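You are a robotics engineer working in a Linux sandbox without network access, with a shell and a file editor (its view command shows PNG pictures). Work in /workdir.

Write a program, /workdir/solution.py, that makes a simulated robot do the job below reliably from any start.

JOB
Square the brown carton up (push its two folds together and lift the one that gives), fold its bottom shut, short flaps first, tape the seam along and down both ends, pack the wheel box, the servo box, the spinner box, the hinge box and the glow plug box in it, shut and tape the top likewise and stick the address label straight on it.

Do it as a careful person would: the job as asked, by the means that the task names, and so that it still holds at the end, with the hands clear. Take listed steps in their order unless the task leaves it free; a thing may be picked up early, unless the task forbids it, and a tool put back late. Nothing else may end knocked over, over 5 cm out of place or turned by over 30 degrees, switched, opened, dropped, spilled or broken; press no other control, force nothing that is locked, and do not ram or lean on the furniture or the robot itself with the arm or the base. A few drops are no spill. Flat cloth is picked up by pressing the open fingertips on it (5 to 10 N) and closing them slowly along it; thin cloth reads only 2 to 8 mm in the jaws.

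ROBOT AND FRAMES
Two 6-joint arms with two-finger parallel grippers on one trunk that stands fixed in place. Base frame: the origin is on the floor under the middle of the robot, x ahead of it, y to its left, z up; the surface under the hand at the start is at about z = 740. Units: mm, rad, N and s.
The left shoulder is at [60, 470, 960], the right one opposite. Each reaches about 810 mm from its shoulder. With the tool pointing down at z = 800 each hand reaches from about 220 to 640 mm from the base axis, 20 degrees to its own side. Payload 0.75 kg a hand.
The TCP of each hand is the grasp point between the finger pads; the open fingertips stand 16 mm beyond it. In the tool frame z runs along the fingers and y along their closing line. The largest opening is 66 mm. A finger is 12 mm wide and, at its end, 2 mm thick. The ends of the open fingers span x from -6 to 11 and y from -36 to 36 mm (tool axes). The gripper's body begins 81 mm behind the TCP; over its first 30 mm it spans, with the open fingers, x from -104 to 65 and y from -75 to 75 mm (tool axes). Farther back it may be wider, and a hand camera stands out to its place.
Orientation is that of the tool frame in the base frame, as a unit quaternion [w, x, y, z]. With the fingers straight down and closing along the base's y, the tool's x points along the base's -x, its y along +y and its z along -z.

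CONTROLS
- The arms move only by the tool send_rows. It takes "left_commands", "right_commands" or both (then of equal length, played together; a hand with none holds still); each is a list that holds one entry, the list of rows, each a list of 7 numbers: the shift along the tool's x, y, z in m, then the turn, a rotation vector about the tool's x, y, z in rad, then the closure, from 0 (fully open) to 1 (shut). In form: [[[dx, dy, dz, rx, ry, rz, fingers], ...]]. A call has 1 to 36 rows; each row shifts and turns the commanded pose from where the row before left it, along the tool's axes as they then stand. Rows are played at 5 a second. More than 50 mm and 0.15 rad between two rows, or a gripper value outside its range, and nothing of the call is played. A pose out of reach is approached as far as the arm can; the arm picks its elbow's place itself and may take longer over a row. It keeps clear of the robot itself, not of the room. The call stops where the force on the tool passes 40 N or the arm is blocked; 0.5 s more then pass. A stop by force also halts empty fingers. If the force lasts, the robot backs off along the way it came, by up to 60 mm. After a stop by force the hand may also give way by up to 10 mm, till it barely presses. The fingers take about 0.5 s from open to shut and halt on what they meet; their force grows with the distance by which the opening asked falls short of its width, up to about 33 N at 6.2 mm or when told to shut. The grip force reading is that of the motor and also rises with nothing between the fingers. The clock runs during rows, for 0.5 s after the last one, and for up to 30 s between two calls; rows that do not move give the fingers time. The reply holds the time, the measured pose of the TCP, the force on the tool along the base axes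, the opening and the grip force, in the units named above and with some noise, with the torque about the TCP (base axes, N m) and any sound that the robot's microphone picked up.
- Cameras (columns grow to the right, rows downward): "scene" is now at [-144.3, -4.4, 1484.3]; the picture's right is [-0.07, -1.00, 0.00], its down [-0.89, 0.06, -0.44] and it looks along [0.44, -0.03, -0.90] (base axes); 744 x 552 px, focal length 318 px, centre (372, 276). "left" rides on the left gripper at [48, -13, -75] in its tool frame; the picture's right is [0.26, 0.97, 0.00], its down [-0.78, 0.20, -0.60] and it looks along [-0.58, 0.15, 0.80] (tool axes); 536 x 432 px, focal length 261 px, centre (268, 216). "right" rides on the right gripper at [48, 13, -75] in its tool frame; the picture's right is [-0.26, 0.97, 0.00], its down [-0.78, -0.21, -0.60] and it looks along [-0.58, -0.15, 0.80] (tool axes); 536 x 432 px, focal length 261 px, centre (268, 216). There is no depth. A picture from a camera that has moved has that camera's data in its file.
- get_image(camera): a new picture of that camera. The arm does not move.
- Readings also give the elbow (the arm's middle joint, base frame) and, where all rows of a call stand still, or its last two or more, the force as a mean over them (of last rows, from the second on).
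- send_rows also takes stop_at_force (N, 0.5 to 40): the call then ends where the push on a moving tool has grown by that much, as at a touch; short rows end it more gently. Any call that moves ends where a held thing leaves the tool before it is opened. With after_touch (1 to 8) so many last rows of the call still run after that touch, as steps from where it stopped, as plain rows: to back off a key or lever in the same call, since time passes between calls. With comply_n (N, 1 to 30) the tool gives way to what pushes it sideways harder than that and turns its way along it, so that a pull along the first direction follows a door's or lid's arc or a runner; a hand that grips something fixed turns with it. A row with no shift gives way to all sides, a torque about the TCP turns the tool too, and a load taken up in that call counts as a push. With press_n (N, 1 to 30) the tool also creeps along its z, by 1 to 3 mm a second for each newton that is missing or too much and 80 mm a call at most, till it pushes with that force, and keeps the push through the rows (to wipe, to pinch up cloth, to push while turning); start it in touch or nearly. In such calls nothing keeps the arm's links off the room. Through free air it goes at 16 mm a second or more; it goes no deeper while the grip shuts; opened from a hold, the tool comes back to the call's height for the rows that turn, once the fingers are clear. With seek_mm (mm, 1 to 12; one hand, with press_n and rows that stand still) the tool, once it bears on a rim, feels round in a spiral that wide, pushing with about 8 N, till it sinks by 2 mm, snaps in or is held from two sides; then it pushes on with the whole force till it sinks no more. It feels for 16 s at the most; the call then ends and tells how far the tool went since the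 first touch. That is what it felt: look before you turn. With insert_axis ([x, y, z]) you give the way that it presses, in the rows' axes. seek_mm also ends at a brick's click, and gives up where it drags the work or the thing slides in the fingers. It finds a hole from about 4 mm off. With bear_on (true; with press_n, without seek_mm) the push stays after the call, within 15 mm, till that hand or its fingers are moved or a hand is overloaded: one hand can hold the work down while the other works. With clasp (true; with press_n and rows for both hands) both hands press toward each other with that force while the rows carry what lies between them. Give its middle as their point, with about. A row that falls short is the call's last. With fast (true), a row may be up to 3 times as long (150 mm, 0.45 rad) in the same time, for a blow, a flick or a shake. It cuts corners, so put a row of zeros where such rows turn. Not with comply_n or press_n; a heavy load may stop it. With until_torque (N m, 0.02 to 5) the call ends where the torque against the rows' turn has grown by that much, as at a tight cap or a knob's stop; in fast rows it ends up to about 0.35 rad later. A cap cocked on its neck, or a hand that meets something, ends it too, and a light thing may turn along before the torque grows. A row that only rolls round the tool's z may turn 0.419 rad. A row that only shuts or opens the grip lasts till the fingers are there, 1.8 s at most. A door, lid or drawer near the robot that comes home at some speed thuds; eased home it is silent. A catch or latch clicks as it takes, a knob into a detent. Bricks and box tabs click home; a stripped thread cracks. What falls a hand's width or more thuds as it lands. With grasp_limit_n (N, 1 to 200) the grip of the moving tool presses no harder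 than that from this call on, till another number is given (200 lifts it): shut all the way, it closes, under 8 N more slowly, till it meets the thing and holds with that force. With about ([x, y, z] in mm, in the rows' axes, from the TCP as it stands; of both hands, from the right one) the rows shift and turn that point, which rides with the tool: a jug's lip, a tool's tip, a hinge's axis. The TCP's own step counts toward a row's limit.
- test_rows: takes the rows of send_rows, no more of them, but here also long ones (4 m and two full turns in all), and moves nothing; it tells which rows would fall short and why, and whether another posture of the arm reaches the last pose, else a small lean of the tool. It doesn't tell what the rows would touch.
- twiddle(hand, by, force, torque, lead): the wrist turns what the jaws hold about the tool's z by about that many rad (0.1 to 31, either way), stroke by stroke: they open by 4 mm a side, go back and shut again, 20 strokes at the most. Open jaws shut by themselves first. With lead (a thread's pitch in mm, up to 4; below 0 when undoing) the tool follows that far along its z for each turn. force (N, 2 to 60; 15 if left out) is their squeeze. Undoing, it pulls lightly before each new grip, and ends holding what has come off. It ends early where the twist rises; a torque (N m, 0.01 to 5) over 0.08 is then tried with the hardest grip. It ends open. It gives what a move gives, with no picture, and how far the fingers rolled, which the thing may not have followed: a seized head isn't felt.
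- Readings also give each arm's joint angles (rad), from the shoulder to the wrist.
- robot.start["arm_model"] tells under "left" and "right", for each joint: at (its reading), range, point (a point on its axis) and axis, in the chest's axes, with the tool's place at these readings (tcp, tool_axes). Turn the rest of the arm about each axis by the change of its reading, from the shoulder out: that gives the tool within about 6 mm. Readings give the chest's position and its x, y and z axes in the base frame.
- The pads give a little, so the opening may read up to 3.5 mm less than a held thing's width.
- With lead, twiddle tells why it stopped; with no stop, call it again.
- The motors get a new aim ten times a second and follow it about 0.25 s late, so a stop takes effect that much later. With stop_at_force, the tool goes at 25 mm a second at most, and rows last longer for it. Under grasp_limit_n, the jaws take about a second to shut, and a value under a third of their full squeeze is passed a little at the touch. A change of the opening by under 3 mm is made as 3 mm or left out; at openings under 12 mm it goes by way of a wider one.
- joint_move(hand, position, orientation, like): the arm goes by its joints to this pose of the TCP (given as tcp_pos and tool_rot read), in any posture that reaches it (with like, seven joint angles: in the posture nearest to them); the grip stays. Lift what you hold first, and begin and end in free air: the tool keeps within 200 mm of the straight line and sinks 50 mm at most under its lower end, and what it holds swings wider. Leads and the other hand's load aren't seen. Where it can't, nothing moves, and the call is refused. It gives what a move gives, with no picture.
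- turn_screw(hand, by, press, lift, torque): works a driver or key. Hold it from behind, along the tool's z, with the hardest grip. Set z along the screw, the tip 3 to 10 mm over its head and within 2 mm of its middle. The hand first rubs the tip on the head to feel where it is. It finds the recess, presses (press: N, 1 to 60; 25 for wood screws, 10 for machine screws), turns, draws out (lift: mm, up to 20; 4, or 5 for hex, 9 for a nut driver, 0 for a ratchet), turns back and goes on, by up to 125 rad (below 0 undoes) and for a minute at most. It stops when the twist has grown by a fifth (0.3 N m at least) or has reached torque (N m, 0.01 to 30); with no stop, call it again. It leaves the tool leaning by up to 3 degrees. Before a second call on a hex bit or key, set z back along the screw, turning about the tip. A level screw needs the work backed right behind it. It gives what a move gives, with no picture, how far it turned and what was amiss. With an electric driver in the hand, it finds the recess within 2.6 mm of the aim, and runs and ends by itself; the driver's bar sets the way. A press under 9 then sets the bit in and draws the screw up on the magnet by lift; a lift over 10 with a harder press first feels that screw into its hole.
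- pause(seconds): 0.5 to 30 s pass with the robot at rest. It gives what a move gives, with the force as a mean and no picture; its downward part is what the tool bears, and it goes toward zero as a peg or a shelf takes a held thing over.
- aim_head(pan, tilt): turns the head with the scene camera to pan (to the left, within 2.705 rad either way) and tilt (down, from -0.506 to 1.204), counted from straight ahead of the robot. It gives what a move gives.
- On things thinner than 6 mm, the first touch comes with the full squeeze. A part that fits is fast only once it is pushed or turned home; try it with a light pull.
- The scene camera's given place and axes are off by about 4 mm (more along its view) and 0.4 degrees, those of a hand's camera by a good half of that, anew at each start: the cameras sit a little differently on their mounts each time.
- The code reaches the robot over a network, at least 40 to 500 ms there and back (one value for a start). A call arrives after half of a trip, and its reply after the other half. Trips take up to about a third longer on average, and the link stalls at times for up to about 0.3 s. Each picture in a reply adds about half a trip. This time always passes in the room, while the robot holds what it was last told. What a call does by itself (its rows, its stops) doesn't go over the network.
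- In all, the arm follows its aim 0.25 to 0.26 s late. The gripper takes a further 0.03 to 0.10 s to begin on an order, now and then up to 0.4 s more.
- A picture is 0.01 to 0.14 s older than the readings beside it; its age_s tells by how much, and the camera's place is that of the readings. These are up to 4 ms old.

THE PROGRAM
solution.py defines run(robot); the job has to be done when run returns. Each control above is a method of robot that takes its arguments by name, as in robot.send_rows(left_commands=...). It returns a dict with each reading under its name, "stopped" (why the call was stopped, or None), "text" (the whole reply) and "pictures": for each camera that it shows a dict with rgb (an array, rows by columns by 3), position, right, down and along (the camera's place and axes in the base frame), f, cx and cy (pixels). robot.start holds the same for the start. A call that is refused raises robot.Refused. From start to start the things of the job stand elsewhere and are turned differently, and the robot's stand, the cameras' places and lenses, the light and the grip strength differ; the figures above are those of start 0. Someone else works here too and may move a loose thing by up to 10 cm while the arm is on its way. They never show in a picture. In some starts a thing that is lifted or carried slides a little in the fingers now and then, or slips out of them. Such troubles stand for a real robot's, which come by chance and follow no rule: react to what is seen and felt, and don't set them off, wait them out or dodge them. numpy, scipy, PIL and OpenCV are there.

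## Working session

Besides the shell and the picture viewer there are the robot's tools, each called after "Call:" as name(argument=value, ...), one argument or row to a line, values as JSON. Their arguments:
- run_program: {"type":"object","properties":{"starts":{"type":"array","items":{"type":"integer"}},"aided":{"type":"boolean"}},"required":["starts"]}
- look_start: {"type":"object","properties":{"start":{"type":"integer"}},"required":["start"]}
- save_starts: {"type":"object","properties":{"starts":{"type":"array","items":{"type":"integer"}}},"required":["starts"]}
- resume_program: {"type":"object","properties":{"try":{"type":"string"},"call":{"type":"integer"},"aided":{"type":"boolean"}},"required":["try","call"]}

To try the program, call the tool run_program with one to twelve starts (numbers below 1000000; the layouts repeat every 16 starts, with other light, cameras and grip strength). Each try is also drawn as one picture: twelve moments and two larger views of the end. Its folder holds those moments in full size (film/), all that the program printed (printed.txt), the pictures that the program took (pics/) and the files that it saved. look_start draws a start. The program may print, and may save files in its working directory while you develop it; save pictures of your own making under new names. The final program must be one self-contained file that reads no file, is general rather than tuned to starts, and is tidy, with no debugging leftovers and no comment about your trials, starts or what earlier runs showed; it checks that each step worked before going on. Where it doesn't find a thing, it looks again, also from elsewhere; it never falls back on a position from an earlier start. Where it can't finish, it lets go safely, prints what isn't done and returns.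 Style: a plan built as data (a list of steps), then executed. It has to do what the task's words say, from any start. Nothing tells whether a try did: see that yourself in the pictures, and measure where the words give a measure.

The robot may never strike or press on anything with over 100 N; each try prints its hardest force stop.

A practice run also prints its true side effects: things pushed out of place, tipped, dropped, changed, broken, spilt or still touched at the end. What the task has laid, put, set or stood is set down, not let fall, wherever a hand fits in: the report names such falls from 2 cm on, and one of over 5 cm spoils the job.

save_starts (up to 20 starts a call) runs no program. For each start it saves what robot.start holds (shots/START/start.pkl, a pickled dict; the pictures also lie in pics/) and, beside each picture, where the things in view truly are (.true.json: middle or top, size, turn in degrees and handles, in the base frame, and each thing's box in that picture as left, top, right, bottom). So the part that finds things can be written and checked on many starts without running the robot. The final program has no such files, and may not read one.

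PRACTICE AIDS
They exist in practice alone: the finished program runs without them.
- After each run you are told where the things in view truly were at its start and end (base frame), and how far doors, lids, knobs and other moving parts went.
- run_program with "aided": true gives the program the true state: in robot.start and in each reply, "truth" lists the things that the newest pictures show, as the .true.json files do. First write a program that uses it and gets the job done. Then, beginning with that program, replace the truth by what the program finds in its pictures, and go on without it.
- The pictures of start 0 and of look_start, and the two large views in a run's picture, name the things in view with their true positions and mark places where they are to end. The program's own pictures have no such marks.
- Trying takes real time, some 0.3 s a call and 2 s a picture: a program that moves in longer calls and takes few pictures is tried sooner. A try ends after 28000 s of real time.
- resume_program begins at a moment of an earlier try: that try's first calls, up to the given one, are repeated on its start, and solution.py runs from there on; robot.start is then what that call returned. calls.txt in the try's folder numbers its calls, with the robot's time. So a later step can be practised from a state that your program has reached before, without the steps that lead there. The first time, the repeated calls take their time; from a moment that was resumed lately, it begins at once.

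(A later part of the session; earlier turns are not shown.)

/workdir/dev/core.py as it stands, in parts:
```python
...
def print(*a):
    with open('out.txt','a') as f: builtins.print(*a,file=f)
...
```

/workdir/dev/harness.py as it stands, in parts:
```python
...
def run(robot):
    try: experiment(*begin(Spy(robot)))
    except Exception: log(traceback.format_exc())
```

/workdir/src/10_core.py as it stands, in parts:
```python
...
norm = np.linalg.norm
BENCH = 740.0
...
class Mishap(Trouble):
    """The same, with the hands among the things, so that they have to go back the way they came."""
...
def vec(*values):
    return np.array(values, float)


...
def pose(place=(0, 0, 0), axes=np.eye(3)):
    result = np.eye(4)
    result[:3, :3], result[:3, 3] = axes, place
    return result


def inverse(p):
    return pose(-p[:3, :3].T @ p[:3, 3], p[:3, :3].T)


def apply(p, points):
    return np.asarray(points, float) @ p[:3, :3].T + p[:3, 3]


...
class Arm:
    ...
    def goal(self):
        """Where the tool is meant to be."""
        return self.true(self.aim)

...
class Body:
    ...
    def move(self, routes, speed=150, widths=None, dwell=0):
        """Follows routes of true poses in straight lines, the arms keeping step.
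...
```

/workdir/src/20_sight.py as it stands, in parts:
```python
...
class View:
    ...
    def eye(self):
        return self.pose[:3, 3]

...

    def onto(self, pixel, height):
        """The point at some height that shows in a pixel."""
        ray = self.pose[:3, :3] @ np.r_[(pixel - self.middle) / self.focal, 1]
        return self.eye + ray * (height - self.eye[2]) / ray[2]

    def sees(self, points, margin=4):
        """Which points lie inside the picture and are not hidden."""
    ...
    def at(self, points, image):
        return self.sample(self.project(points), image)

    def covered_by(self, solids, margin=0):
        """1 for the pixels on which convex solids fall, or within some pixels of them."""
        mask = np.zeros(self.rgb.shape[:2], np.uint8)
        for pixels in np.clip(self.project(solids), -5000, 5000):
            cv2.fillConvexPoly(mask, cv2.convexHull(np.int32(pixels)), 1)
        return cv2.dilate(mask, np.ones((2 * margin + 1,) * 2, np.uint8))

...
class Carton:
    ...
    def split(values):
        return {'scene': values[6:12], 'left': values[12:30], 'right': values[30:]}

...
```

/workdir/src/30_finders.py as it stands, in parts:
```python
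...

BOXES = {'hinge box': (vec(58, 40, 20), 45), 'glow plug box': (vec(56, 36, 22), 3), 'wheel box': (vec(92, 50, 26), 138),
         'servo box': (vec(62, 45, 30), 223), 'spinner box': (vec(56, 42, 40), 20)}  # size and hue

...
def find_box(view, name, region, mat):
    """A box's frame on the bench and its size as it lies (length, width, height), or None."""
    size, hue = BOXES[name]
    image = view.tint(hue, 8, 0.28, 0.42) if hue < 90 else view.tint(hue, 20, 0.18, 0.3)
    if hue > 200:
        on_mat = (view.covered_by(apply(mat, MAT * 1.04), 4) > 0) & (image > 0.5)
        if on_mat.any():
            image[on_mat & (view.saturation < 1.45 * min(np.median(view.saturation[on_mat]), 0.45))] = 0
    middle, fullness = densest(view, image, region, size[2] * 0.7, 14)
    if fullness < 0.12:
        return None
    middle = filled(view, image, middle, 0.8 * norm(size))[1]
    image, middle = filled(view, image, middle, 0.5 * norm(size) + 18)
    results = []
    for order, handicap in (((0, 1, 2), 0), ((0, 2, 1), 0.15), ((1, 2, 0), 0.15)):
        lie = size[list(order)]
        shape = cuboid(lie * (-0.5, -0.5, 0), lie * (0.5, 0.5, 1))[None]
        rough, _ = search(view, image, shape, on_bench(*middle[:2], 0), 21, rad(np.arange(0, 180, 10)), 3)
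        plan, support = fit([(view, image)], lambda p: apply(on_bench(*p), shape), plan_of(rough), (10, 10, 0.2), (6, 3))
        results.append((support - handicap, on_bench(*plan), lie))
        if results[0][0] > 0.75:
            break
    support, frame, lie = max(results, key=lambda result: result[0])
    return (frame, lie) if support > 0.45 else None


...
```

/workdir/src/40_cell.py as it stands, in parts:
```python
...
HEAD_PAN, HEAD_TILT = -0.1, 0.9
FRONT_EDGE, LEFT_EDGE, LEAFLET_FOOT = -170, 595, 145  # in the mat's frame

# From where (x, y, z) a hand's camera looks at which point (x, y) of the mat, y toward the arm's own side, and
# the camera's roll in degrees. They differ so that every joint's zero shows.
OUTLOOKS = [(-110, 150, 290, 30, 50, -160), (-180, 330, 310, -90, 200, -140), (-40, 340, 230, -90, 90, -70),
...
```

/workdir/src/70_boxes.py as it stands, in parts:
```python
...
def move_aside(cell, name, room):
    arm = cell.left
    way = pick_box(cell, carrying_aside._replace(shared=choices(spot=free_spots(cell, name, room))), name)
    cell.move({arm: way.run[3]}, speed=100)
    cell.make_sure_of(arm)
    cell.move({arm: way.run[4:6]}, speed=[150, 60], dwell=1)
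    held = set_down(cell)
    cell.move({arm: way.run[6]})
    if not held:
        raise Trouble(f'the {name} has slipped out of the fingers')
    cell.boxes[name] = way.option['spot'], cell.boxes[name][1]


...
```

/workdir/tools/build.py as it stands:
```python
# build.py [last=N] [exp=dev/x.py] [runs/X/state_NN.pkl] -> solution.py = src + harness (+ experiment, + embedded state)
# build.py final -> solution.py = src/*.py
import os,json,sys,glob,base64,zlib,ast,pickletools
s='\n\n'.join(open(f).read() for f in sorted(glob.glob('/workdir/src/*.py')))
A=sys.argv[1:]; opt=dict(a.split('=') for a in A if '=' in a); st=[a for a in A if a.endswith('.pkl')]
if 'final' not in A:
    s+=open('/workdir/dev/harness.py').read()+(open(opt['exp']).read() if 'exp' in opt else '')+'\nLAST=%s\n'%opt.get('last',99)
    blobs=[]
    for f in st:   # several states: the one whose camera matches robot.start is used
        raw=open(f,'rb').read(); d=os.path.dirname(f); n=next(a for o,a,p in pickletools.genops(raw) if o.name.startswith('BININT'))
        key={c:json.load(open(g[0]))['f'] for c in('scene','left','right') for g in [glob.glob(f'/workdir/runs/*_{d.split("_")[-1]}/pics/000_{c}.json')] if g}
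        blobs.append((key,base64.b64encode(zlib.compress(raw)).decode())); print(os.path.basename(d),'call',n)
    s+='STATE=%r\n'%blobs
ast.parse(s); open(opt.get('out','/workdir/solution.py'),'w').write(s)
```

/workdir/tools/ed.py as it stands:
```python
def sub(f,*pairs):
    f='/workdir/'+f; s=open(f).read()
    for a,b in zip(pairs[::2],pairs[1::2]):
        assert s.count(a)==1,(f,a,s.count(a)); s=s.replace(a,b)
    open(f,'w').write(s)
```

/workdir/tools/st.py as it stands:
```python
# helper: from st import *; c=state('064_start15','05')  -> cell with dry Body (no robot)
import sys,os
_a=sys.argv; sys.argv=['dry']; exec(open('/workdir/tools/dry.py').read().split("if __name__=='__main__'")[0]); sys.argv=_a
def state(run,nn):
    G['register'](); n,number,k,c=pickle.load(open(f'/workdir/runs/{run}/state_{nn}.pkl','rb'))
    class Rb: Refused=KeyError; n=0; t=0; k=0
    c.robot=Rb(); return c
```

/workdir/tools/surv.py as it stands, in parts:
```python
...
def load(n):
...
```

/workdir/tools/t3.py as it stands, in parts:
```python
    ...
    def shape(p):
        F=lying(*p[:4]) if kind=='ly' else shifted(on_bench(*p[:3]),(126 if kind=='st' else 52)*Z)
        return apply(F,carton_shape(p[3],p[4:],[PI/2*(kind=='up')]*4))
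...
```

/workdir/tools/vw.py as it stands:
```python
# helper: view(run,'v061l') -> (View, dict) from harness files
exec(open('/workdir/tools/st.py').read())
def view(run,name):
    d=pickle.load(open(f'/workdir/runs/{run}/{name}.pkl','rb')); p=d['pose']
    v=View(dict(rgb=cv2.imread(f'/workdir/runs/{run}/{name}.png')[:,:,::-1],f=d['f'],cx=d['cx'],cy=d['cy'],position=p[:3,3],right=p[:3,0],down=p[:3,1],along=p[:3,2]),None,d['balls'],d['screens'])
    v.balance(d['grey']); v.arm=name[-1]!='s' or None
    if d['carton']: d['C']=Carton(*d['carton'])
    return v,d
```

```bash
cd /workdir && cat > /tmp/e.py <<'EOF'
exec(open('/workdir/tools/ed.py').read())
sub('src/20_sight.py','''    def onto(self, pixel, height):
        """The point at some height that shows in a pixel."""
        ray = self.pose[:3, :3] @ np.r_[(pixel - self.middle) / self.focal, 1]
        return self.eye + ray * (height - self.eye[2]) / ray[2]
''','''    def onto(self, pixels, height):
        """The points at some height that show in these pixels."""
        rays = (pixels - self.middle) / self.focal @ self.pose[:3, :2].T + self.pose[:3, 2]
        return self.eye + rays * (height - self.eye[2]) / rays[..., 2:]
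''')
sub('src/40_cell.py','''FRONT_EDGE, LEFT_EDGE, LEAFLET_FOOT = -170, 595, 145  # in the mat's frame
''','')
sub('src/30_finders.py','''
BOXES = {''','''
FRONT_EDGE, LEFT_EDGE, LEAFLET_FOOT = -170, 595, 145  # in the mat's frame

BOXES = {''','''    if hue > 200:
''','''    places = apply(inverse(mat), view.onto(np.indices(image.shape[::-1]).T + 0.5, BENCH + size[2]))
    image[(places[..., 0] < FRONT_EDGE - size[2]) | (places[..., 1] > LEFT_EDGE - 10)] = 0
    if hue > 200:
''')
sub('src/70_boxes.py','''    cell.move({arm: way.run[4:6]}, speed=[150, 60], dwell=1)
''','''    cell.move({arm: way.run[4:6]}, speed=[150, 60], dwell=1)
    if arm.at[2, 3] > arm.goal[2, 3] + 9:
        raise Mishap(f'something lies where the {name} was to go')
''')
EOF
python3 /tmp/e.py; grep -n "onto(" src/*.py; cat > /tmp/d2.py <<'EOF'
exec(open('/workdir/tools/vw.py').read())
import glob
subprocess.run(['python3','/workdir/tools/build.py','out=/tmp/real.py']); R={'__name__':'real'}; exec(open('/tmp/real.py').read(),R)
bad=n=0
for f in sorted(glob.glob('/workdir/runs/07[04]_start*/v0*s.pkl')):
    d=pickle.load(open(f,'rb'))
    if d['mat'] is None or d['grey'] is None or not any(k in d['step'] for k in('find','room','pack')): continue
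    if 'start38' not in f and hash(f)%4: continue
    v,d=view(f.split('/')[-2],f.split('/')[-1][:-4])
    if 'C' in d: v.doubtful=np.float32(v.covered_by(d['C'].shape,3))
    for name in BOXES:
        t=d['truth'].get(name); r=find_box(v,name,(d['mat']@pose((60,200,0)),(260,420)),d['mat']); n+=1
        c=t and vec(*(t.get('centre') or t.get('top')))
        inside=t and 'C' in d and d['C'].stance=='upright' and norm((c-d['C'].base[:3,3])[:2])<110
        if t and c[2]>790: continue
        if r is not None and (t is None or norm(r[0][:2,3]-c[:2])>8): print('FALSE',f[14:],name,r[0][:2,3].round(),c); bad+=1
        elif r is None and t and not inside and v.sees(c[None])[0]: print('miss',f[14:],name,c)
print(n,bad)
EOF
time python3 /tmp/d2.py 2>&1 | tail -40
```

```text
src/20_sight.py:34:    def onto(self, pixels, height):
src/30_finders.py:43:        middle = view.onto(np.argwhere(patch).mean(0)[::-1] + 0.5, middle[2])
src/30_finders.py:51:    places = apply(inverse(mat), view.onto(np.indices(image.shape[::-1]).T + 0.5, BENCH + size[2]))
FALSE 074_start38/v019s.pkl wheel box [426. 304.] [417. 308. 753.]
FALSE 074_start38/v019s.pkl servo box [475. 151.] [466. 154. 755.]
FALSE 074_start38/v019s.pkl spinner box [552.  46.] [543.  48. 760.]
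FALSE 074_start38/v020s.pkl hinge box [668. 110.] [659. 112. 750.]
FALSE 074_start38/v020s.pkl glow plug box [442.  54.] [433.  55. 751.]
FALSE 074_start38/v020s.pkl wheel box [426. 304.] [417. 308. 753.]
FALSE 074_start38/v020s.pkl servo box [475. 151.] [466. 154. 755.]
FALSE 074_start38/v020s.pkl spinner box [553.  46.] [543.  48. 760.]
FALSE 074_start38/v024s.pkl hinge box [668. 110.] [659. 112. 750.]
FALSE 074_start38/v024s.pkl glow plug box [352. 365.] [344. 368. 751.]
FALSE 074_start38/v024s.pkl wheel box [426. 304.] [417. 308. 753.]
FALSE 074_start38/v024s.pkl servo box [545. 361.] [537. 366. 755.]
FALSE 074_start38/v024s.pkl spinner box [548. 251.] [540. 255. 760.]
FALSE 074_start38/v049s.pkl glow plug box [352. 365.] [344. 368. 751.]
FALSE 074_start38/v049s.pkl wheel box [426. 304.] [417. 308. 753.]
FALSE 074_start38/v049s.pkl servo box [546. 361.] [537. 366. 755.]
FALSE 074_start38/v049s.pkl spinner box [548. 251.] [540. 255. 760.]
FALSE 074_start38/v050s.pkl glow plug box [352. 365.] [344. 368. 751.]
FALSE 074_start38/v050s.pkl spinner box [548. 251.] [540. 255. 760.]
FALSE 074_start38/v051s.pkl glow plug box [353. 365.] [344. 368. 751.]
FALSE 074_start38/v051s.pkl servo box [545. 360.] [537. 366. 755.]
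FALSE 074_start38/v053s.pkl glow plug box [352. 365.] [344. 368. 751.]
FALSE 074_start38/v053s.pkl spinner box [548. 251.] [540. 255. 760.]
FALSE 074_start38/v054s.pkl glow plug box [353. 365.] [344. 368. 751.]
FALSE 074_start38/v054s.pkl spinner box [548. 251.] [540. 255. 760.]
FALSE 074_start38/v056s.pkl glow plug box [352. 365.] [344. 368. 751.]
FALSE 074_start38/v057s.pkl glow plug box [352. 365.] [344. 368. 751.]
FALSE 074_start38/v060s.pkl glow plug box [353. 365.] [344. 368. 751.]
FALSE 074_start38/v062s.pkl glow plug box [352. 365.] [344. 368. 751.]
FALSE 074_start38/v064s.pkl glow plug box [352. 365.] [344. 368. 751.]
FALSE 074_start38/v066s.pkl glow plug box [352. 365.] [344. 368. 751.]
FALSE 074_start38/v068s.pkl glow plug box [352. 365.] [344. 368. 751.]
FALSE 074_start38/v070s.pkl glow plug box [352. 365.] [344. 368. 751.]
FALSE 074_start38/v072s.pkl glow plug box [352. 365.] [344. 368. 751.]
FALSE 074_start38/v074s.pkl glow plug box [352. 365.] [344. 368. 751.]
FALSE 074_start38/v076s.pkl glow plug box [353. 365.] [344. 368. 751.]
FALSE 074_start40/v024s.pkl servo box [508. 373.] [495. 361. 775.]
miss 074_start40/v053s.pkl hinge box [508. 374. 750.]
FALSE 074_start40/v053s.pkl servo box [509. 375.] [495. 361. 775.]
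390 54
real	0m39.452s
user	0m37.806s
sys	0m1.939s
```

```bash
cd /workdir && sed -i 's/c\[:2\])>8)/c[:2])>16)/; s/hash(f)%4/hash(f)%2/' /tmp/d2.py && python3 /tmp/d2.py 2>&1 | tail -20; cat dev/x4.py; cat /tmp/s4.py; python3 /tmp/s4.py | tail
```

```text
miss 074_start40/v025s.pkl hinge box [508. 374. 750.]
FALSE 074_start40/v025s.pkl servo box [510. 374.] [495. 361. 775.]
miss 074_start40/v026s.pkl hinge box [508. 374. 750.]
FALSE 074_start40/v026s.pkl servo box [510. 374.] [495. 361. 775.]
miss 074_start40/v054s.pkl hinge box [508. 374. 750.]
FALSE 074_start40/v054s.pkl servo box [511. 374.] [495. 361. 775.]
miss 074_start40/v057s.pkl hinge box [508. 374. 750.]
FALSE 074_start40/v057s.pkl servo box [508. 373.] [495. 361. 775.]
FALSE 074_start40/v061s.pkl hinge box [547. 442.] [542. 424. 750.]
635 5
def peek(cell,arm,eye,target):
    eye,target=apply(cell.carton.frame,eye),apply(cell.carton.frame,target); az=yaw_of(target-eye)
    try:
        if cell.visit({arm:[cell.camera_at(arm,eye,target,az+r) for r in(0,PI,.5,-.5,2.5,-2.5,1.5,-1.5)]},{arm:66}): cell.look(arm)
        else: log('no peek',eye)
        cell.park(arm)
    except Trouble: pass
def experiment(cell,number):
    if not steps(cell,number,LAST) or LAST<99: return
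    peek(cell,cell.left,(290,-20,110),(110,0,10)); peek(cell,cell.right,(-260,70,130),(-110,0,10))
exec(open('/workdir/tools/st.py').read())
c=state('074_start46','21'); print(c.carton.plan, deg(c.carton.plan[2]), plan_of(c.gun),c.gun[:3,3],c.label[:3,3],c.mat[:3,3])
a=c.right
for _,o in work_with_the_gun.options:
    run=work_with_the_gun.make(c,a,**o); W=a.ways(run)
    if W: print(o,[(round(w),{k:round(v) for k,v in c.gaps(a,t,50,c.obstacles(*work_with_the_gun.touched),[c.left.aim]).items() if v<12}) for w,t in W]); continue
    bad=[i for i,p in enumerate(run) if not a.postures(p)]; out=[]
    if bad: print(o,'reach',bad); continue
    for q in a.postures(run[0]):
        q=wrap(q); dense=run[:1]+[blend(x,y,k/3) for x,y in zip(run,run[1:]) for k in(1,2,3)]
        for i,p in enumerate(dense):
            q=min([q+wrap(k-q) for k in a.postures(p)] or [q*9],key=lambda k:np.abs(k-q).sum())
            if a.slack(q)<.02: out.append(f'limit at {i/3:.1f} {q.round(2).tolist()}'); break
    print(o,out)
{'tilt': 23, 'roll': 0, 'swivel': 10} ['limit at 15.3 [0.97, 0.08, 2.01, 4.21, 0.27, -4.44]', 'limit at 2.7 [-0.1, 0.51, 1.78, -3.06, -0.62, -0.13]']
{'tilt': 30, 'roll': 9, 'swivel': 30} [(19, {})]
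{'tilt': 37, 'roll': 5, 'swivel': 30} [(18, {})]
{'tilt': 37, 'roll': 9, 'swivel': 10} [(19, {})]
{'tilt': 23, 'roll': 0, 'swivel': 30} ['limit at 15.3 [0.97, 0.08, 2.01, 4.21, 0.27, -4.44]', 'limit at 3.0 [-0.16, 0.51, 1.69, -3.05, -0.8, -0.33]']
{'tilt': 23, 'roll': 5, 'swivel': 10} ['limit at 15.3 [0.97, 0.08, 2.01, 4.21, 0.27, -4.44]', 'limit at 3.7 [-0.13, 0.57, 1.45, -3.07, -1.16, -0.17]']
{'tilt': 37, 'roll': 9, 'swivel': 30} [(15, {})]
{'tilt': 23, 'roll': 5, 'swivel': 30} ['limit at 15.3 [0.97, 0.08, 2.01, 4.21, 0.27, -4.44]', 'limit at 3.7 [-0.19, 0.59, 1.41, -3.08, -1.18, -0.42]']
{'tilt': 23, 'roll': 9, 'swivel': 10} ['limit at 15.3 [0.97, 0.08, 2.01, 4.21, 0.27, -4.44]', 'limit at 4.0 [-0.13, 0.62, 1.31, -3.06, -1.34, -0.18]']
{'tilt': 23, 'roll': 9, 'swivel': 30} ['limit at 15.3 [0.97, 0.08, 2.01, 4.21, 0.27, -4.44]', 'limit at 3.7 [-0.21, 0.61, 1.39, -3.04, -1.22, -0.44]']
```

```bash
cd /workdir && python3 tools/build.py exp=dev/x4.py
```

```text
(no output)
```

Call:
run_program(
  starts=[48,49,51,52,53,54,56,58,60,62,63,57],
  aided=true,
)

```text
start 48: the program ran to its end; ended at 719 s after 345 calls; force stops 0; side effects: none; picture: runs/088_start48/film.png
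truly, at the start (base frame, mm): brown carton middle [302.0, -146.0, 742.0], turned -88.0 degrees; wheel box middle [402.0, 163.0, 753.0], turned -169.0 degrees; brown carton inside top [258.0, -148.0, 818.0], turned -88.0 degrees; servo box middle [503.0, 120.0, 755.0], turned 91.0 degrees; spinner box middle [289.0, 248.0, 760.0], turned 21.0 degrees; hinge box middle [450.0, 313.0, 750.0], turned 109.0 degrees; glow plug box middle [306.0, 113.0, 751.0], turned -99.0 degrees; address label middle [481.0, -459.0, 815.0], turned -98.0 degrees; carton leaflet middle [577.0, -165.0, 885.0], turned -90.0 degrees; brown carton front top flap middle [391.0, -143.0, 742.0], turned to 0.0 degrees (shut 90.0, open 0.0); brown carton left top flap middle [386.0, -109.0, 748.0], turned to 0.0 degrees (shut 90.0, open 0.0); brown carton back top flap middle [396.0, -293.0, 751.0], turned to 0.0 degrees (shut 90.0, open 0.0); brown carton left wall middle [301.0, -111.0, 748.0], turned to 2.0 degrees (shut 90.0, open 0.0); brown carton back wall middle [307.0, -296.0, 751.0], turned to 178.0 degrees (shut 90.0, open 0.0); brown carton left bottom flap middle [216.0, -114.0, 748.0], turned to 0.0 degrees (shut 90.0, open 0.0); brown carton back bottom flap middle [218.0, -299.0, 751.0], turned to 0.0 degrees (shut 90.0, open 0.0)
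truly, at the end (base frame, mm): glow plug box middle [412.0, -107.0, 758.0], turned 52.0 degrees; address label middle [326.0, -123.0, 845.0], turned 52.0 degrees; brown carton left wall middle [258.0, -29.0, 792.0], turned to 87.5 degrees (shut 90.0, open 0.0); brown carton left top flap middle [289.0, -51.0, 839.0], turned to 90.4 degrees (shut 90.0, open 0.0); brown carton front top flap middle [368.0, -66.0, 843.0], turned to 90.3 degrees (shut 90.0, open 0.0); brown carton back top flap middle [325.0, -131.0, 843.0], turned to 90.2 degrees (shut 90.0, open 0.0); brown carton back wall middle [301.0, -161.0, 792.0], turned to 92.5 degrees (shut 90.0, open 0.0); brown carton right top flap middle [403.0, -145.0, 837.0], turned to 93.1 degrees (shut 90.0, open 0.0); brown carton right wall middle [434.0, -168.0, 792.0], turned to 87.5 degrees (shut 90.0, open 0.0); label feeder middle [507.0, -462.0, 777.0], turned -98.0 degrees; blue tape gun middle [406.0, -652.0, 769.0], turned 13.0 degrees; carton leaflet middle [579.0, -165.0, 885.0], turned -89.0 degrees
truly, parts that move: brown carton front top flap turns from 90 (shut) to 0 (open) degrees: 0 at the start, -43.6 to 90.4 on the way, 90.3 at the end; brown carton left top flap turns from 90 (shut) to 0 (open) degrees: 0 at the start, -0.7 to 149.1 on the way, 90.4 at the end; brown carton back top flap turns from 90 (shut) to 0 (open) degrees: 0 at the start, -44.1 to 90.4 on the way, 90.2 at the end; brown carton left wall turns from 90 (shut) to 0 (open) degrees: 2 at the start, 2 to 135 on the way, 87.5 at the end; brown carton back wall turns from 90 (shut) to 0 (open) degrees: 178 at the start, 45 to 178 on the way, 92.5 at the end; brown carton left bottom flap turns from 90 (shut) to 0 (open) degrees: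 0 at the start, 0 to 150.8 on the way, 89.9 at the end; brown carton back bottom flap turns from 90 (shut) to 0 (open) degrees: 0 at the start, -6 to 90.3 on the way, 90 at the end; brown carton front bottom flap turns from 90 (shut) to 0 (open) degrees: 0 at the start, -1.3 to 90.4 on the way, 90 at the end

start 49: the program ran to its end; ended at 834 s after 394 calls; force stops 0; side effects: none; picture: runs/088_start49/film.png
truly, at the start (base frame, mm): wheel box middle [320.0, 283.0, 753.0], turned -15.0 degrees; brown carton inside top [345.0, -56.0, 818.0], turned -84.0 degrees; servo box middle [311.0, 160.0, 755.0], turned -8.0 degrees; spinner box middle [396.0, 377.0, 760.0], turned -131.0 degrees; hinge box middle [572.0, 258.0, 750.0], turned -97.0 degrees; glow plug box middle [588.0, 356.0, 751.0], turned 1.0 degrees; address label middle [580.0, -358.0, 815.0], turned -95.0 degrees; brown carton left bottom flap middle [301.0, -25.0, 748.0], turned to 0.0 degrees (shut 90.0, open 0.0); brown carton front bottom flap middle [301.0, -61.0, 742.0], turned to 0.0 degrees (shut 90.0, open 0.0); brown carton left wall middle [386.0, -16.0, 748.0], turned to 2.0 degrees (shut 90.0, open 0.0); brown carton back bottom flap middle [318.0, -210.0, 751.0], turned to 0.0 degrees (shut 90.0, open 0.0); brown carton back wall middle [406.0, -200.0, 751.0], turned to 178.0 degrees (shut 90.0, open 0.0); brown carton left top flap middle [470.0, -7.0, 748.0], turned to 0.0 degrees (shut 90.0, open 0.0); brown carton front top flap middle [478.0, -41.0, 742.0], turned to 0.0 degrees (shut 90.0, open 0.0); brown carton back top flap middle [494.0, -190.0, 751.0], turned to 0.0 degrees (shut 90.0, open 0.0); carton leaflet middle [627.0, -65.0, 885.0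], turned -90.0 degrees
truly, at the end (base frame, mm): glow plug box middle [434.0, -78.0, 758.0], turned 60.0 degrees; address label middle [580.0, -358.0, 815.0], turned -95.0 degrees; blue tape gun middle [478.0, -535.0, 769.0], turned 11.0 degrees; brown carton back top flap middle [346.0, -118.0, 843.0], turned to 89.8 degrees (shut 90.0, open 0.0); brown carton back wall middle [327.0, -151.0, 792.0], turned to 92.4 degrees (shut 90.0, open 0.0); brown carton right top flap middle [426.0, -120.0, 836.0], turned to 94.7 degrees (shut 90.0, open 0.0); label feeder middle [606.0, -360.0, 777.0], turned -95.0 degrees; brown carton right wall middle [460.0, -138.0, 792.0], turned to 87.6 degrees (shut 90.0, open 0.0)
truly, parts that move: brown carton left bottom flap turns from 90 (shut) to 0 (open) degrees: 0 at the start, 0 to 158.2 on the way, 90 at the end; brown carton front bottom flap turns from 90 (shut) to 0 (open) degrees: 0 at the start, 0 to 90.5 on the way, 90.1 at the end; brown carton left wall turns from 90 (shut) to 0 (open) degrees: 2 at the start, 2 to 135 on the way, 87.6 at the end; brown carton back bottom flap turns from 90 (shut) to 0 (open) degrees: 0 at the start, -1.4 to 90.4 on the way, 90 at the end; brown carton back wall turns from 90 (shut) to 0 (open) degrees: 178 at the start, 45 to 178 on the way, 92.4 at the end; brown carton left top flap turns from 90 (shut) to 0 (open) degrees: 0 at the start, -0.4 to 149 on the way, 91.4 at the end; brown carton front top flap turns from 90 (shut) to 0 (open) degrees: 0 at the start, -43.9 to 90.4 on the way, 90.4 at the end; brown carton back top flap turns from 90 (shut) to 0 (open) degrees: 0 at the start, -43.6 to 90.4 on the way, 89.8 at the end

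start 51: the program ran to its end; ended at 733 s after 337 calls; force stops 0; side effects: none; picture: runs/088_start51/film.png
truly, at the start (base frame, mm): brown carton middle [470.0, 40.0, 742.0], turned -90.0 degrees; wheel box middle [616.0, 362.0, 753.0], turned 79.0 degrees; brown carton inside top [425.0, 40.0, 818.0], turned -90.0 degrees; servo box middle [493.0, 215.0, 755.0], turned 139.0 degrees; spinner box middle [625.0, 265.0, 760.0], turned 112.0 degrees; hinge box middle [492.0, 381.0, 750.0], turned 158.0 degrees; glow plug box middle [406.0, 411.0, 751.0], turned 104.0 degrees; address label middle [605.0, -325.0, 815.0], turned -90.0 degrees; brown carton back bottom flap middle [381.0, -110.0, 751.0], turned to 0.0 degrees (shut 90.0, open 0.0); brown carton left bottom flap middle [385.0, 75.0, 748.0], turned to 0.0 degrees (shut 90.0, open 0.0); brown carton front bottom flap middle [381.0, 40.0, 742.0], turned to 0.0 degrees (shut 90.0, open 0.0); brown carton left wall middle [470.0, 75.0, 748.0], turned to 2.0 degrees (shut 90.0, open 0.0); brown carton back wall middle [470.0, -110.0, 751.0], turned to 178.0 degrees (shut 90.0, open 0.0); brown carton left top flap middle [555.0, 75.0, 748.0], turned to 0.0 degrees (shut 90.0, open 0.0); brown carton back top flap middle [559.0, -110.0, 751.0], turned to 0.0 degrees (shut 90.0, open 0.0); brown carton front top flap middle [559.0, 40.0, 742.0], turned to 0.0 degrees (shut 90.0, open 0.0)
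truly, at the end (base frame, mm): brown carton middle [428.0, -28.0, 792.0], turned -37.0 degrees; address label middle [364.0, -117.0, 845.0], turned 53.0 degrees; blue tape gun middle [512.0, -475.0, 769.0], turned 2.0 degrees; brown carton back top flap middle [363.0, -123.0, 843.0], turned to 90.2 degrees (shut 90.0, open 0.0); brown carton right top flap middle [442.0, -137.0, 837.0], turned to 93.6 degrees (shut 90.0, open 0.0); brown carton back wall middle [340.0, -154.0, 792.0], turned to 92.6 degrees (shut 90.0, open 0.0); brown carton right wall middle [473.0, -159.0, 792.0], turned to 87.4 degrees (shut 90.0, open 0.0); brown carton front top flap middle [405.0, -58.0, 843.0], turned to 90.3 degrees (shut 90.0, open 0.0); label feeder middle [631.0, -325.0, 777.0], turned -90.0 degrees; brown carton left top flap middle [327.0, -45.0, 839.0], turned to 90.3 degrees (shut 90.0, open 0.0)
truly, parts that move: brown carton back bottom flap turns from 90 (shut) to 0 (open) degrees: 0 at the start, -1.4 to 90.5 on the way, 90 at the end; brown carton left bottom flap turns from 90 (shut) to 0 (open) degrees: 0 at the start, 0 to 156.6 on the way, 90 at the end; brown carton front bottom flap turns from 90 (shut) to 0 (open) degrees: 0 at the start, 0 to 90.5 on the way, 90 at the end; brown carton left wall turns from 90 (shut) to 0 (open) degrees: 2 at the start, 2 to 135 on the way, 87.4 at the end; brown carton back wall turns from 90 (shut) to 0 (open) degrees: 178 at the start, 45 to 178 on the way, 92.6 at the end; brown carton left top flap turns from 90 (shut) to 0 (open) degrees: 0 at the start, -0.3 to 148.7 on the way, 90.3 at the end; brown carton back top flap turns from 90 (shut) to 0 (open) degrees: 0 at the start, -44.9 to 90.4 on the way, 90.2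 at the end; brown carton front top flap turns from 90 (shut) to 0 (open) degrees: 0 at the start, -41 to 90.3 on the way, 90.3 at the end

start 52: the program ran to its end; ended at 545 s after 253 calls; force stops 0; side effects: none; picture: runs/088_start52/film.png
truly, at the start (base frame, mm): brown carton middle [433.0, -78.0, 742.0], turned -78.0 degrees; wheel box middle [517.0, 237.0, 753.0], turned -26.0 degrees; brown carton inside top [389.0, -87.0, 818.0], turned -78.0 degrees; servo box middle [351.0, 334.0, 755.0], turned -36.0 degrees; spinner box middle [432.0, 138.0, 760.0], turned -70.0 degrees; hinge box middle [639.0, 247.0, 750.0], turned 92.0 degrees; glow plug box middle [549.0, 136.0, 751.0], turned 101.0 degrees; address label middle [528.0, -418.0, 815.0], turned -77.0 degrees; brown carton front bottom flap middle [346.0, -96.0, 742.0], turned to 0.0 degrees (shut 90.0, open 0.0); brown carton back bottom flap middle [376.0, -243.0, 751.0], turned to 0.0 degrees (shut 90.0, open 0.0); brown carton left bottom flap middle [342.0, -61.0, 748.0], turned to 0.0 degrees (shut 90.0, open 0.0); brown carton back wall middle [463.0, -225.0, 751.0], turned to 178.0 degrees (shut 90.0, open 0.0); brown carton left wall middle [426.0, -43.0, 748.0], turned to 2.0 degrees (shut 90.0, open 0.0); brown carton left top flap middle [509.0, -26.0, 748.0], turned to 0.0 degrees (shut 90.0, open 0.0); brown carton front top flap middle [520.0, -60.0, 742.0], turned to 0.0 degrees (shut 90.0, open 0.0); brown carton back top flap middle [550.0, -207.0, 751.0], turned to 0.0 degrees (shut 90.0, open 0.0)
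truly, at the end (base frame, mm): brown carton middle [457.0, 6.0, 792.0], turned -114.0 degrees; wheel box middle [397.0, 105.0, 760.0], turned 155.0 degrees; brown carton inside top [387.0, 37.0, 748.0], turned -114.0 degrees; servo box middle [356.0, 52.0, 759.0], turned 156.0 degrees; spinner box middle [422.0, 31.0, 764.0], turned -23.0 degrees; hinge box middle [717.0, 265.0, 750.0], turned 112.0 degrees; glow plug box middle [560.0, 329.0, 751.0], turned 119.0 degrees; address label middle [528.0, -418.0, 815.0], turned -77.0 degrees; brown carton left top flap middle [432.0, 138.0, 877.0], turned to -0.4 degrees (shut 90.0, open 0.0); label feeder middle [553.0, -412.0, 777.0], turned -77.0 degrees; brown carton back top flap middle [291.0, 77.0, 870.0], turned to -44.2 degrees (shut 90.0, open 0.0); brown carton right top flap middle [341.0, -66.0, 877.0], turned to -0.0 degrees (shut 90.0, open 0.0); brown carton left wall middle [432.0, 138.0, 792.0], turned to 89.0 degrees (shut 90.0, open 0.0); blue tape gun middle [566.0, -598.0, 769.0], turned 4.0 degrees
truly, parts that move: brown carton front bottom flap turns from 90 (shut) to 0 (open) degrees: 0 at the start, 0 to 90.5 on the way, 90.3 at the end; brown carton back bottom flap turns from 90 (shut) to 0 (open) degrees: 0 at the start, -6.4 to 90.5 on the way, 90.2 at the end; brown carton left bottom flap turns from 90 (shut) to 0 (open) degrees: 0 at the start, 0 to 154.4 on the way, 90 at the end; brown carton back wall turns from 90 (shut) to 0 (open) degrees: 178 at the start, 45 to 178 on the way, 91 at the end; brown carton left wall turns from 90 (shut) to 0 (open) degrees: 2 at the start, 2 to 135 on the way, 89 at the end; brown carton left top flap turns from 90 (shut) to 0 (open) degrees: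 0 at the start, -0.4 to 0 on the way, -0.4 at the end; brown carton front top flap turns from 90 (shut) to 0 (open) degrees: 0 at the start, -43.9 to 2.2 on the way, -43.8 at the end; brown carton back top flap turns from 90 (shut) to 0 (open) degrees: 0 at the start, -44.3 to 2 on the way, -44.2 at the end

start 53: the program ran to its end; ended at 713 s after 335 calls; force stops 0; side effects: none; picture: runs/088_start53/film.png
truly, at the start (base frame, mm): brown carton middle [363.0, -101.0, 742.0], turned -84.0 degrees; wheel box middle [461.0, 102.0, 753.0], turned -90.0 degrees; brown carton inside top [318.0, -105.0, 818.0], turned -84.0 degrees; servo box middle [334.0, 187.0, 755.0], turned 63.0 degrees; spinner box middle [586.0, 213.0, 760.0], turned 110.0 degrees; hinge box middle [451.0, 233.0, 750.0], turned 142.0 degrees; glow plug box middle [338.0, 284.0, 751.0], turned 51.0 degrees; address label middle [497.0, -424.0, 815.0], turned -90.0 degrees; brown carton back wall middle [378.0, -250.0, 751.0], turned to 178.0 degrees (shut 90.0, open 0.0); brown carton back top flap middle [467.0, -240.0, 751.0], turned to 0.0 degrees (shut 90.0, open 0.0); brown carton left wall middle [359.0, -66.0, 748.0], turned to 2.0 degrees (shut 90.0, open 0.0); brown carton back bottom flap middle [290.0, -259.0, 751.0], turned to 0.0 degrees (shut 90.0, open 0.0); brown carton front top flap middle [451.0, -91.0, 742.0], turned to 0.0 degrees (shut 90.0, open 0.0); brown carton left top flap middle [444.0, -57.0, 748.0], turned to 0.0 degrees (shut 90.0, open 0.0); brown carton front bottom flap middle [274.0, -110.0, 742.0], turned to 0.0 degrees (shut 90.0, open 0.0); carton leaflet middle [627.0, -115.0, 885.0], turned -90.0 degrees
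truly, at the end (base frame, mm): brown carton middle [424.0, -28.0, 792.0], turned -37.0 degrees; address label middle [359.0, -117.0, 845.0], turned 54.0 degrees; label feeder middle [523.0, -424.0, 777.0], turned -90.0 degrees; brown carton back top flap middle [359.0, -124.0, 843.0], turned to 90.3 degrees (shut 90.0, open 0.0); brown carton right top flap middle [437.0, -137.0, 836.0], turned to 94.3 degrees (shut 90.0, open 0.0); brown carton back wall middle [336.0, -154.0, 792.0], turned to 92.6 degrees (shut 90.0, open 0.0); blue tape gun middle [446.0, -615.0, 769.0], turned 4.0 degrees; brown carton right wall middle [469.0, -159.0, 792.0], turned to 87.4 degrees (shut 90.0, open 0.0); brown carton front top flap middle [401.0, -58.0, 843.0], turned to 90.3 degrees (shut 90.0, open 0.0); brown carton left top flap middle [322.0, -45.0, 839.0], turned to 90.4 degrees (shut 90.0, open 0.0)
truly, parts that move: brown carton back wall turns from 90 (shut) to 0 (open) degrees: 178 at the start, 45 to 178 on the way, 92.6 at the end; brown carton back top flap turns from 90 (shut) to 0 (open) degrees: 0 at the start, -44.1 to 90.4 on the way, 90.3 at the end; brown carton left wall turns from 90 (shut) to 0 (open) degrees: 2 at the start, 2 to 135 on the way, 87.4 at the end; brown carton back bottom flap turns from 90 (shut) to 0 (open) degrees: 0 at the start, -5.7 to 90.4 on the way, 90 at the end; brown carton front top flap turns from 90 (shut) to 0 (open) degrees: 0 at the start, -45.4 to 90.3 on the way, 90.3 at the end; brown carton left top flap turns from 90 (shut) to 0 (open) degrees: 0 at the start, -0.9 to 149.1 on the way, 90.4 at the end; brown carton front bottom flap turns from 90 (shut) to 0 (open) degrees: 0 at the start, 0 to 90.4 on the way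, 90.1 at the end; brown carton left bottom flap turns from 90 (shut) to 0 (open) degrees: 0 at the start, 0 to 155.4 on the way, 89.9 at the end

start 54: the program ran to its end; ended at 509 s after 246 calls; force stops 0; side effects: none; picture: runs/088_start54/film.png
truly, at the start (base frame, mm): brown carton middle [406.0, -128.0, 742.0], turned -71.0 degrees; wheel box middle [417.0, 308.0, 753.0], turned -128.0 degrees; brown carton inside top [364.0, -142.0, 818.0], turned -71.0 degrees; servo box middle [466.0, 155.0, 755.0], turned -146.0 degrees; spinner box middle [543.0, 48.0, 760.0], turned -139.0 degrees; hinge box middle [659.0, 113.0, 750.0], turned 92.0 degrees; glow plug box middle [432.0, 55.0, 751.0], turned 72.0 degrees; address label middle [646.0, -467.0, 815.0], turned -93.0 degrees; brown carton front bottom flap middle [322.0, -157.0, 742.0], turned to 0.0 degrees (shut 90.0, open 0.0); brown carton back bottom flap middle [372.0, -298.0, 751.0], turned to 0.0 degrees (shut 90.0, open 0.0); brown carton left bottom flap middle [314.0, -123.0, 748.0], turned to 0.0 degrees (shut 90.0, open 0.0); brown carton back wall middle [456.0, -269.0, 751.0], turned to 178.0 degrees (shut 90.0, open 0.0); brown carton left wall middle [394.0, -95.0, 748.0], turned to 2.0 degrees (shut 90.0, open 0.0); brown carton front top flap middle [490.0, -98.0, 742.0], turned to 0.0 degrees (shut 90.0, open 0.0); brown carton left top flap middle [475.0, -66.0, 748.0], turned to 0.0 degrees (shut 90.0, open 0.0); brown carton back top flap middle [539.0, -240.0, 751.0], turned to 0.0 degrees (shut 90.0, open 0.0)
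truly, at the end (base frame, mm): brown carton middle [456.0, 11.0, 792.0], turned -114.0 degrees; wheel box middle [398.0, 111.0, 760.0], turned 154.0 degrees; brown carton inside top [386.0, 43.0, 748.0], turned -114.0 degrees; servo box middle [354.0, 61.0, 759.0], turned 155.0 degrees; spinner box middle [421.0, 36.0, 764.0], turned -25.0 degrees; hinge box middle [706.0, 118.0, 750.0], turned 89.0 degrees; glow plug box middle [539.0, 344.0, 751.0], turned 105.0 degrees; address label middle [646.0, -467.0, 815.0], turned -93.0 degrees; brown carton left top flap middle [432.0, 144.0, 877.0], turned to -0.6 degrees (shut 90.0, open 0.0); brown carton back top flap middle [291.0, 84.0, 871.0], turned to -43.2 degrees (shut 90.0, open 0.0); brown carton right top flap middle [339.0, -60.0, 877.0], turned to -0.0 degrees (shut 90.0, open 0.0); brown carton left wall middle [431.0, 144.0, 792.0], turned to 89.1 degrees (shut 90.0, open 0.0)
truly, parts that move: brown carton front bottom flap turns from 90 (shut) to 0 (open) degrees: 0 at the start, 0 to 90.4 on the way, 90.3 at the end; brown carton back bottom flap turns from 90 (shut) to 0 (open) degrees: 0 at the start, -5.5 to 90.5 on the way, 90.3 at the end; brown carton left bottom flap turns from 90 (shut) to 0 (open) degrees: 0 at the start, 0 to 153.7 on the way, 90 at the end; brown carton back wall turns from 90 (shut) to 0 (open) degrees: 178 at the start, 45 to 178 on the way, 90.9 at the end; brown carton left wall turns from 90 (shut) to 0 (open) degrees: 2 at the start, 2 to 135 on the way, 89.1 at the end; brown carton front top flap turns from 90 (shut) to 0 (open) degrees: 0 at the start, -43.7 to 2.1 on the way, -43.6 at the end; brown carton left top flap turns from 90 (shut) to 0 (open) degrees: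 0 at the start, -0.6 to 0 on the way, -0.6 at the end; brown carton back top flap turns from 90 (shut) to 0 (open) degrees: 0 at the start, -43.3 to 2.1 on the way, -43.2 at the end

start 56: the program ran to its end; ended at 177 s after 92 calls; force stops 3, the hardest at 54 N; side effects: none; picture: runs/088_start56/film.png
truly, at the start (base frame, mm): wheel box middle [488.0, 238.0, 753.0], turned -33.0 degrees; brown carton inside top [312.0, 13.0, 818.0], turned -74.0 degrees; servo box middle [343.0, 237.0, 755.0], turned 139.0 degrees; spinner box middle [595.0, 265.0, 760.0], turned 92.0 degrees; hinge box middle [504.0, 377.0, 750.0], turned 44.0 degrees; glow plug box middle [312.0, 368.0, 751.0], turned 53.0 degrees; address label middle [477.0, -309.0, 815.0], turned -92.0 degrees; brown carton back wall middle [397.0, -118.0, 751.0], turned to 178.0 degrees (shut 90.0, open 0.0); brown carton back bottom flap middle [311.0, -143.0, 751.0], turned to 0.0 degrees (shut 90.0, open 0.0); brown carton front bottom flap middle [269.0, 1.0, 742.0], turned to 0.0 degrees (shut 90.0, open 0.0); brown carton left wall middle [345.0, 60.0, 748.0], turned to 2.0 degrees (shut 90.0, open 0.0); brown carton left bottom flap middle [263.0, 36.0, 748.0], turned to 0.0 degrees (shut 90.0, open 0.0); brown carton back top flap middle [482.0, -93.0, 751.0], turned to 0.0 degrees (shut 90.0, open 0.0); brown carton front top flap middle [440.0, 51.0, 742.0], turned to 0.0 degrees (shut 90.0, open 0.0); brown carton left top flap middle [426.0, 83.0, 748.0], turned to 0.0 degrees (shut 90.0, open 0.0); carton leaflet middle [627.0, -15.0, 885.0], turned -90.0 degrees
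truly, at the end (base frame, mm): wheel box middle [489.0, 279.0, 753.0], turned -27.0 degrees; brown carton inside top [330.0, 124.0, 818.0], turned -84.0 degrees; servo box middle [399.0, 341.0, 755.0], turned 158.0 degrees; spinner box middle [595.0, 265.0, 760.0], turned 92.0 degrees; hinge box middle [504.0, 377.0, 750.0], turned 44.0 degrees; glow plug box middle [312.0, 368.0, 751.0], turned 53.0 degrees; address label middle [477.0, -309.0, 815.0], turned -92.0 degrees; label feeder middle [503.0, -310.0, 777.0], turned -92.0 degrees; blue tape gun middle [504.0, -502.0, 769.0], turned 8.0 degrees; brown carton left wall middle [371.0, 164.0, 749.0], turned to 2.8 degrees (shut 90.0, open 0.0); brown carton left bottom flap middle [286.0, 154.0, 749.0], turned to 0.0 degrees (shut 90.0, open 0.0); brown carton left top flap middle [455.0, 173.0, 749.0], turned to 0.0 degrees (shut 90.0, open 0.0)
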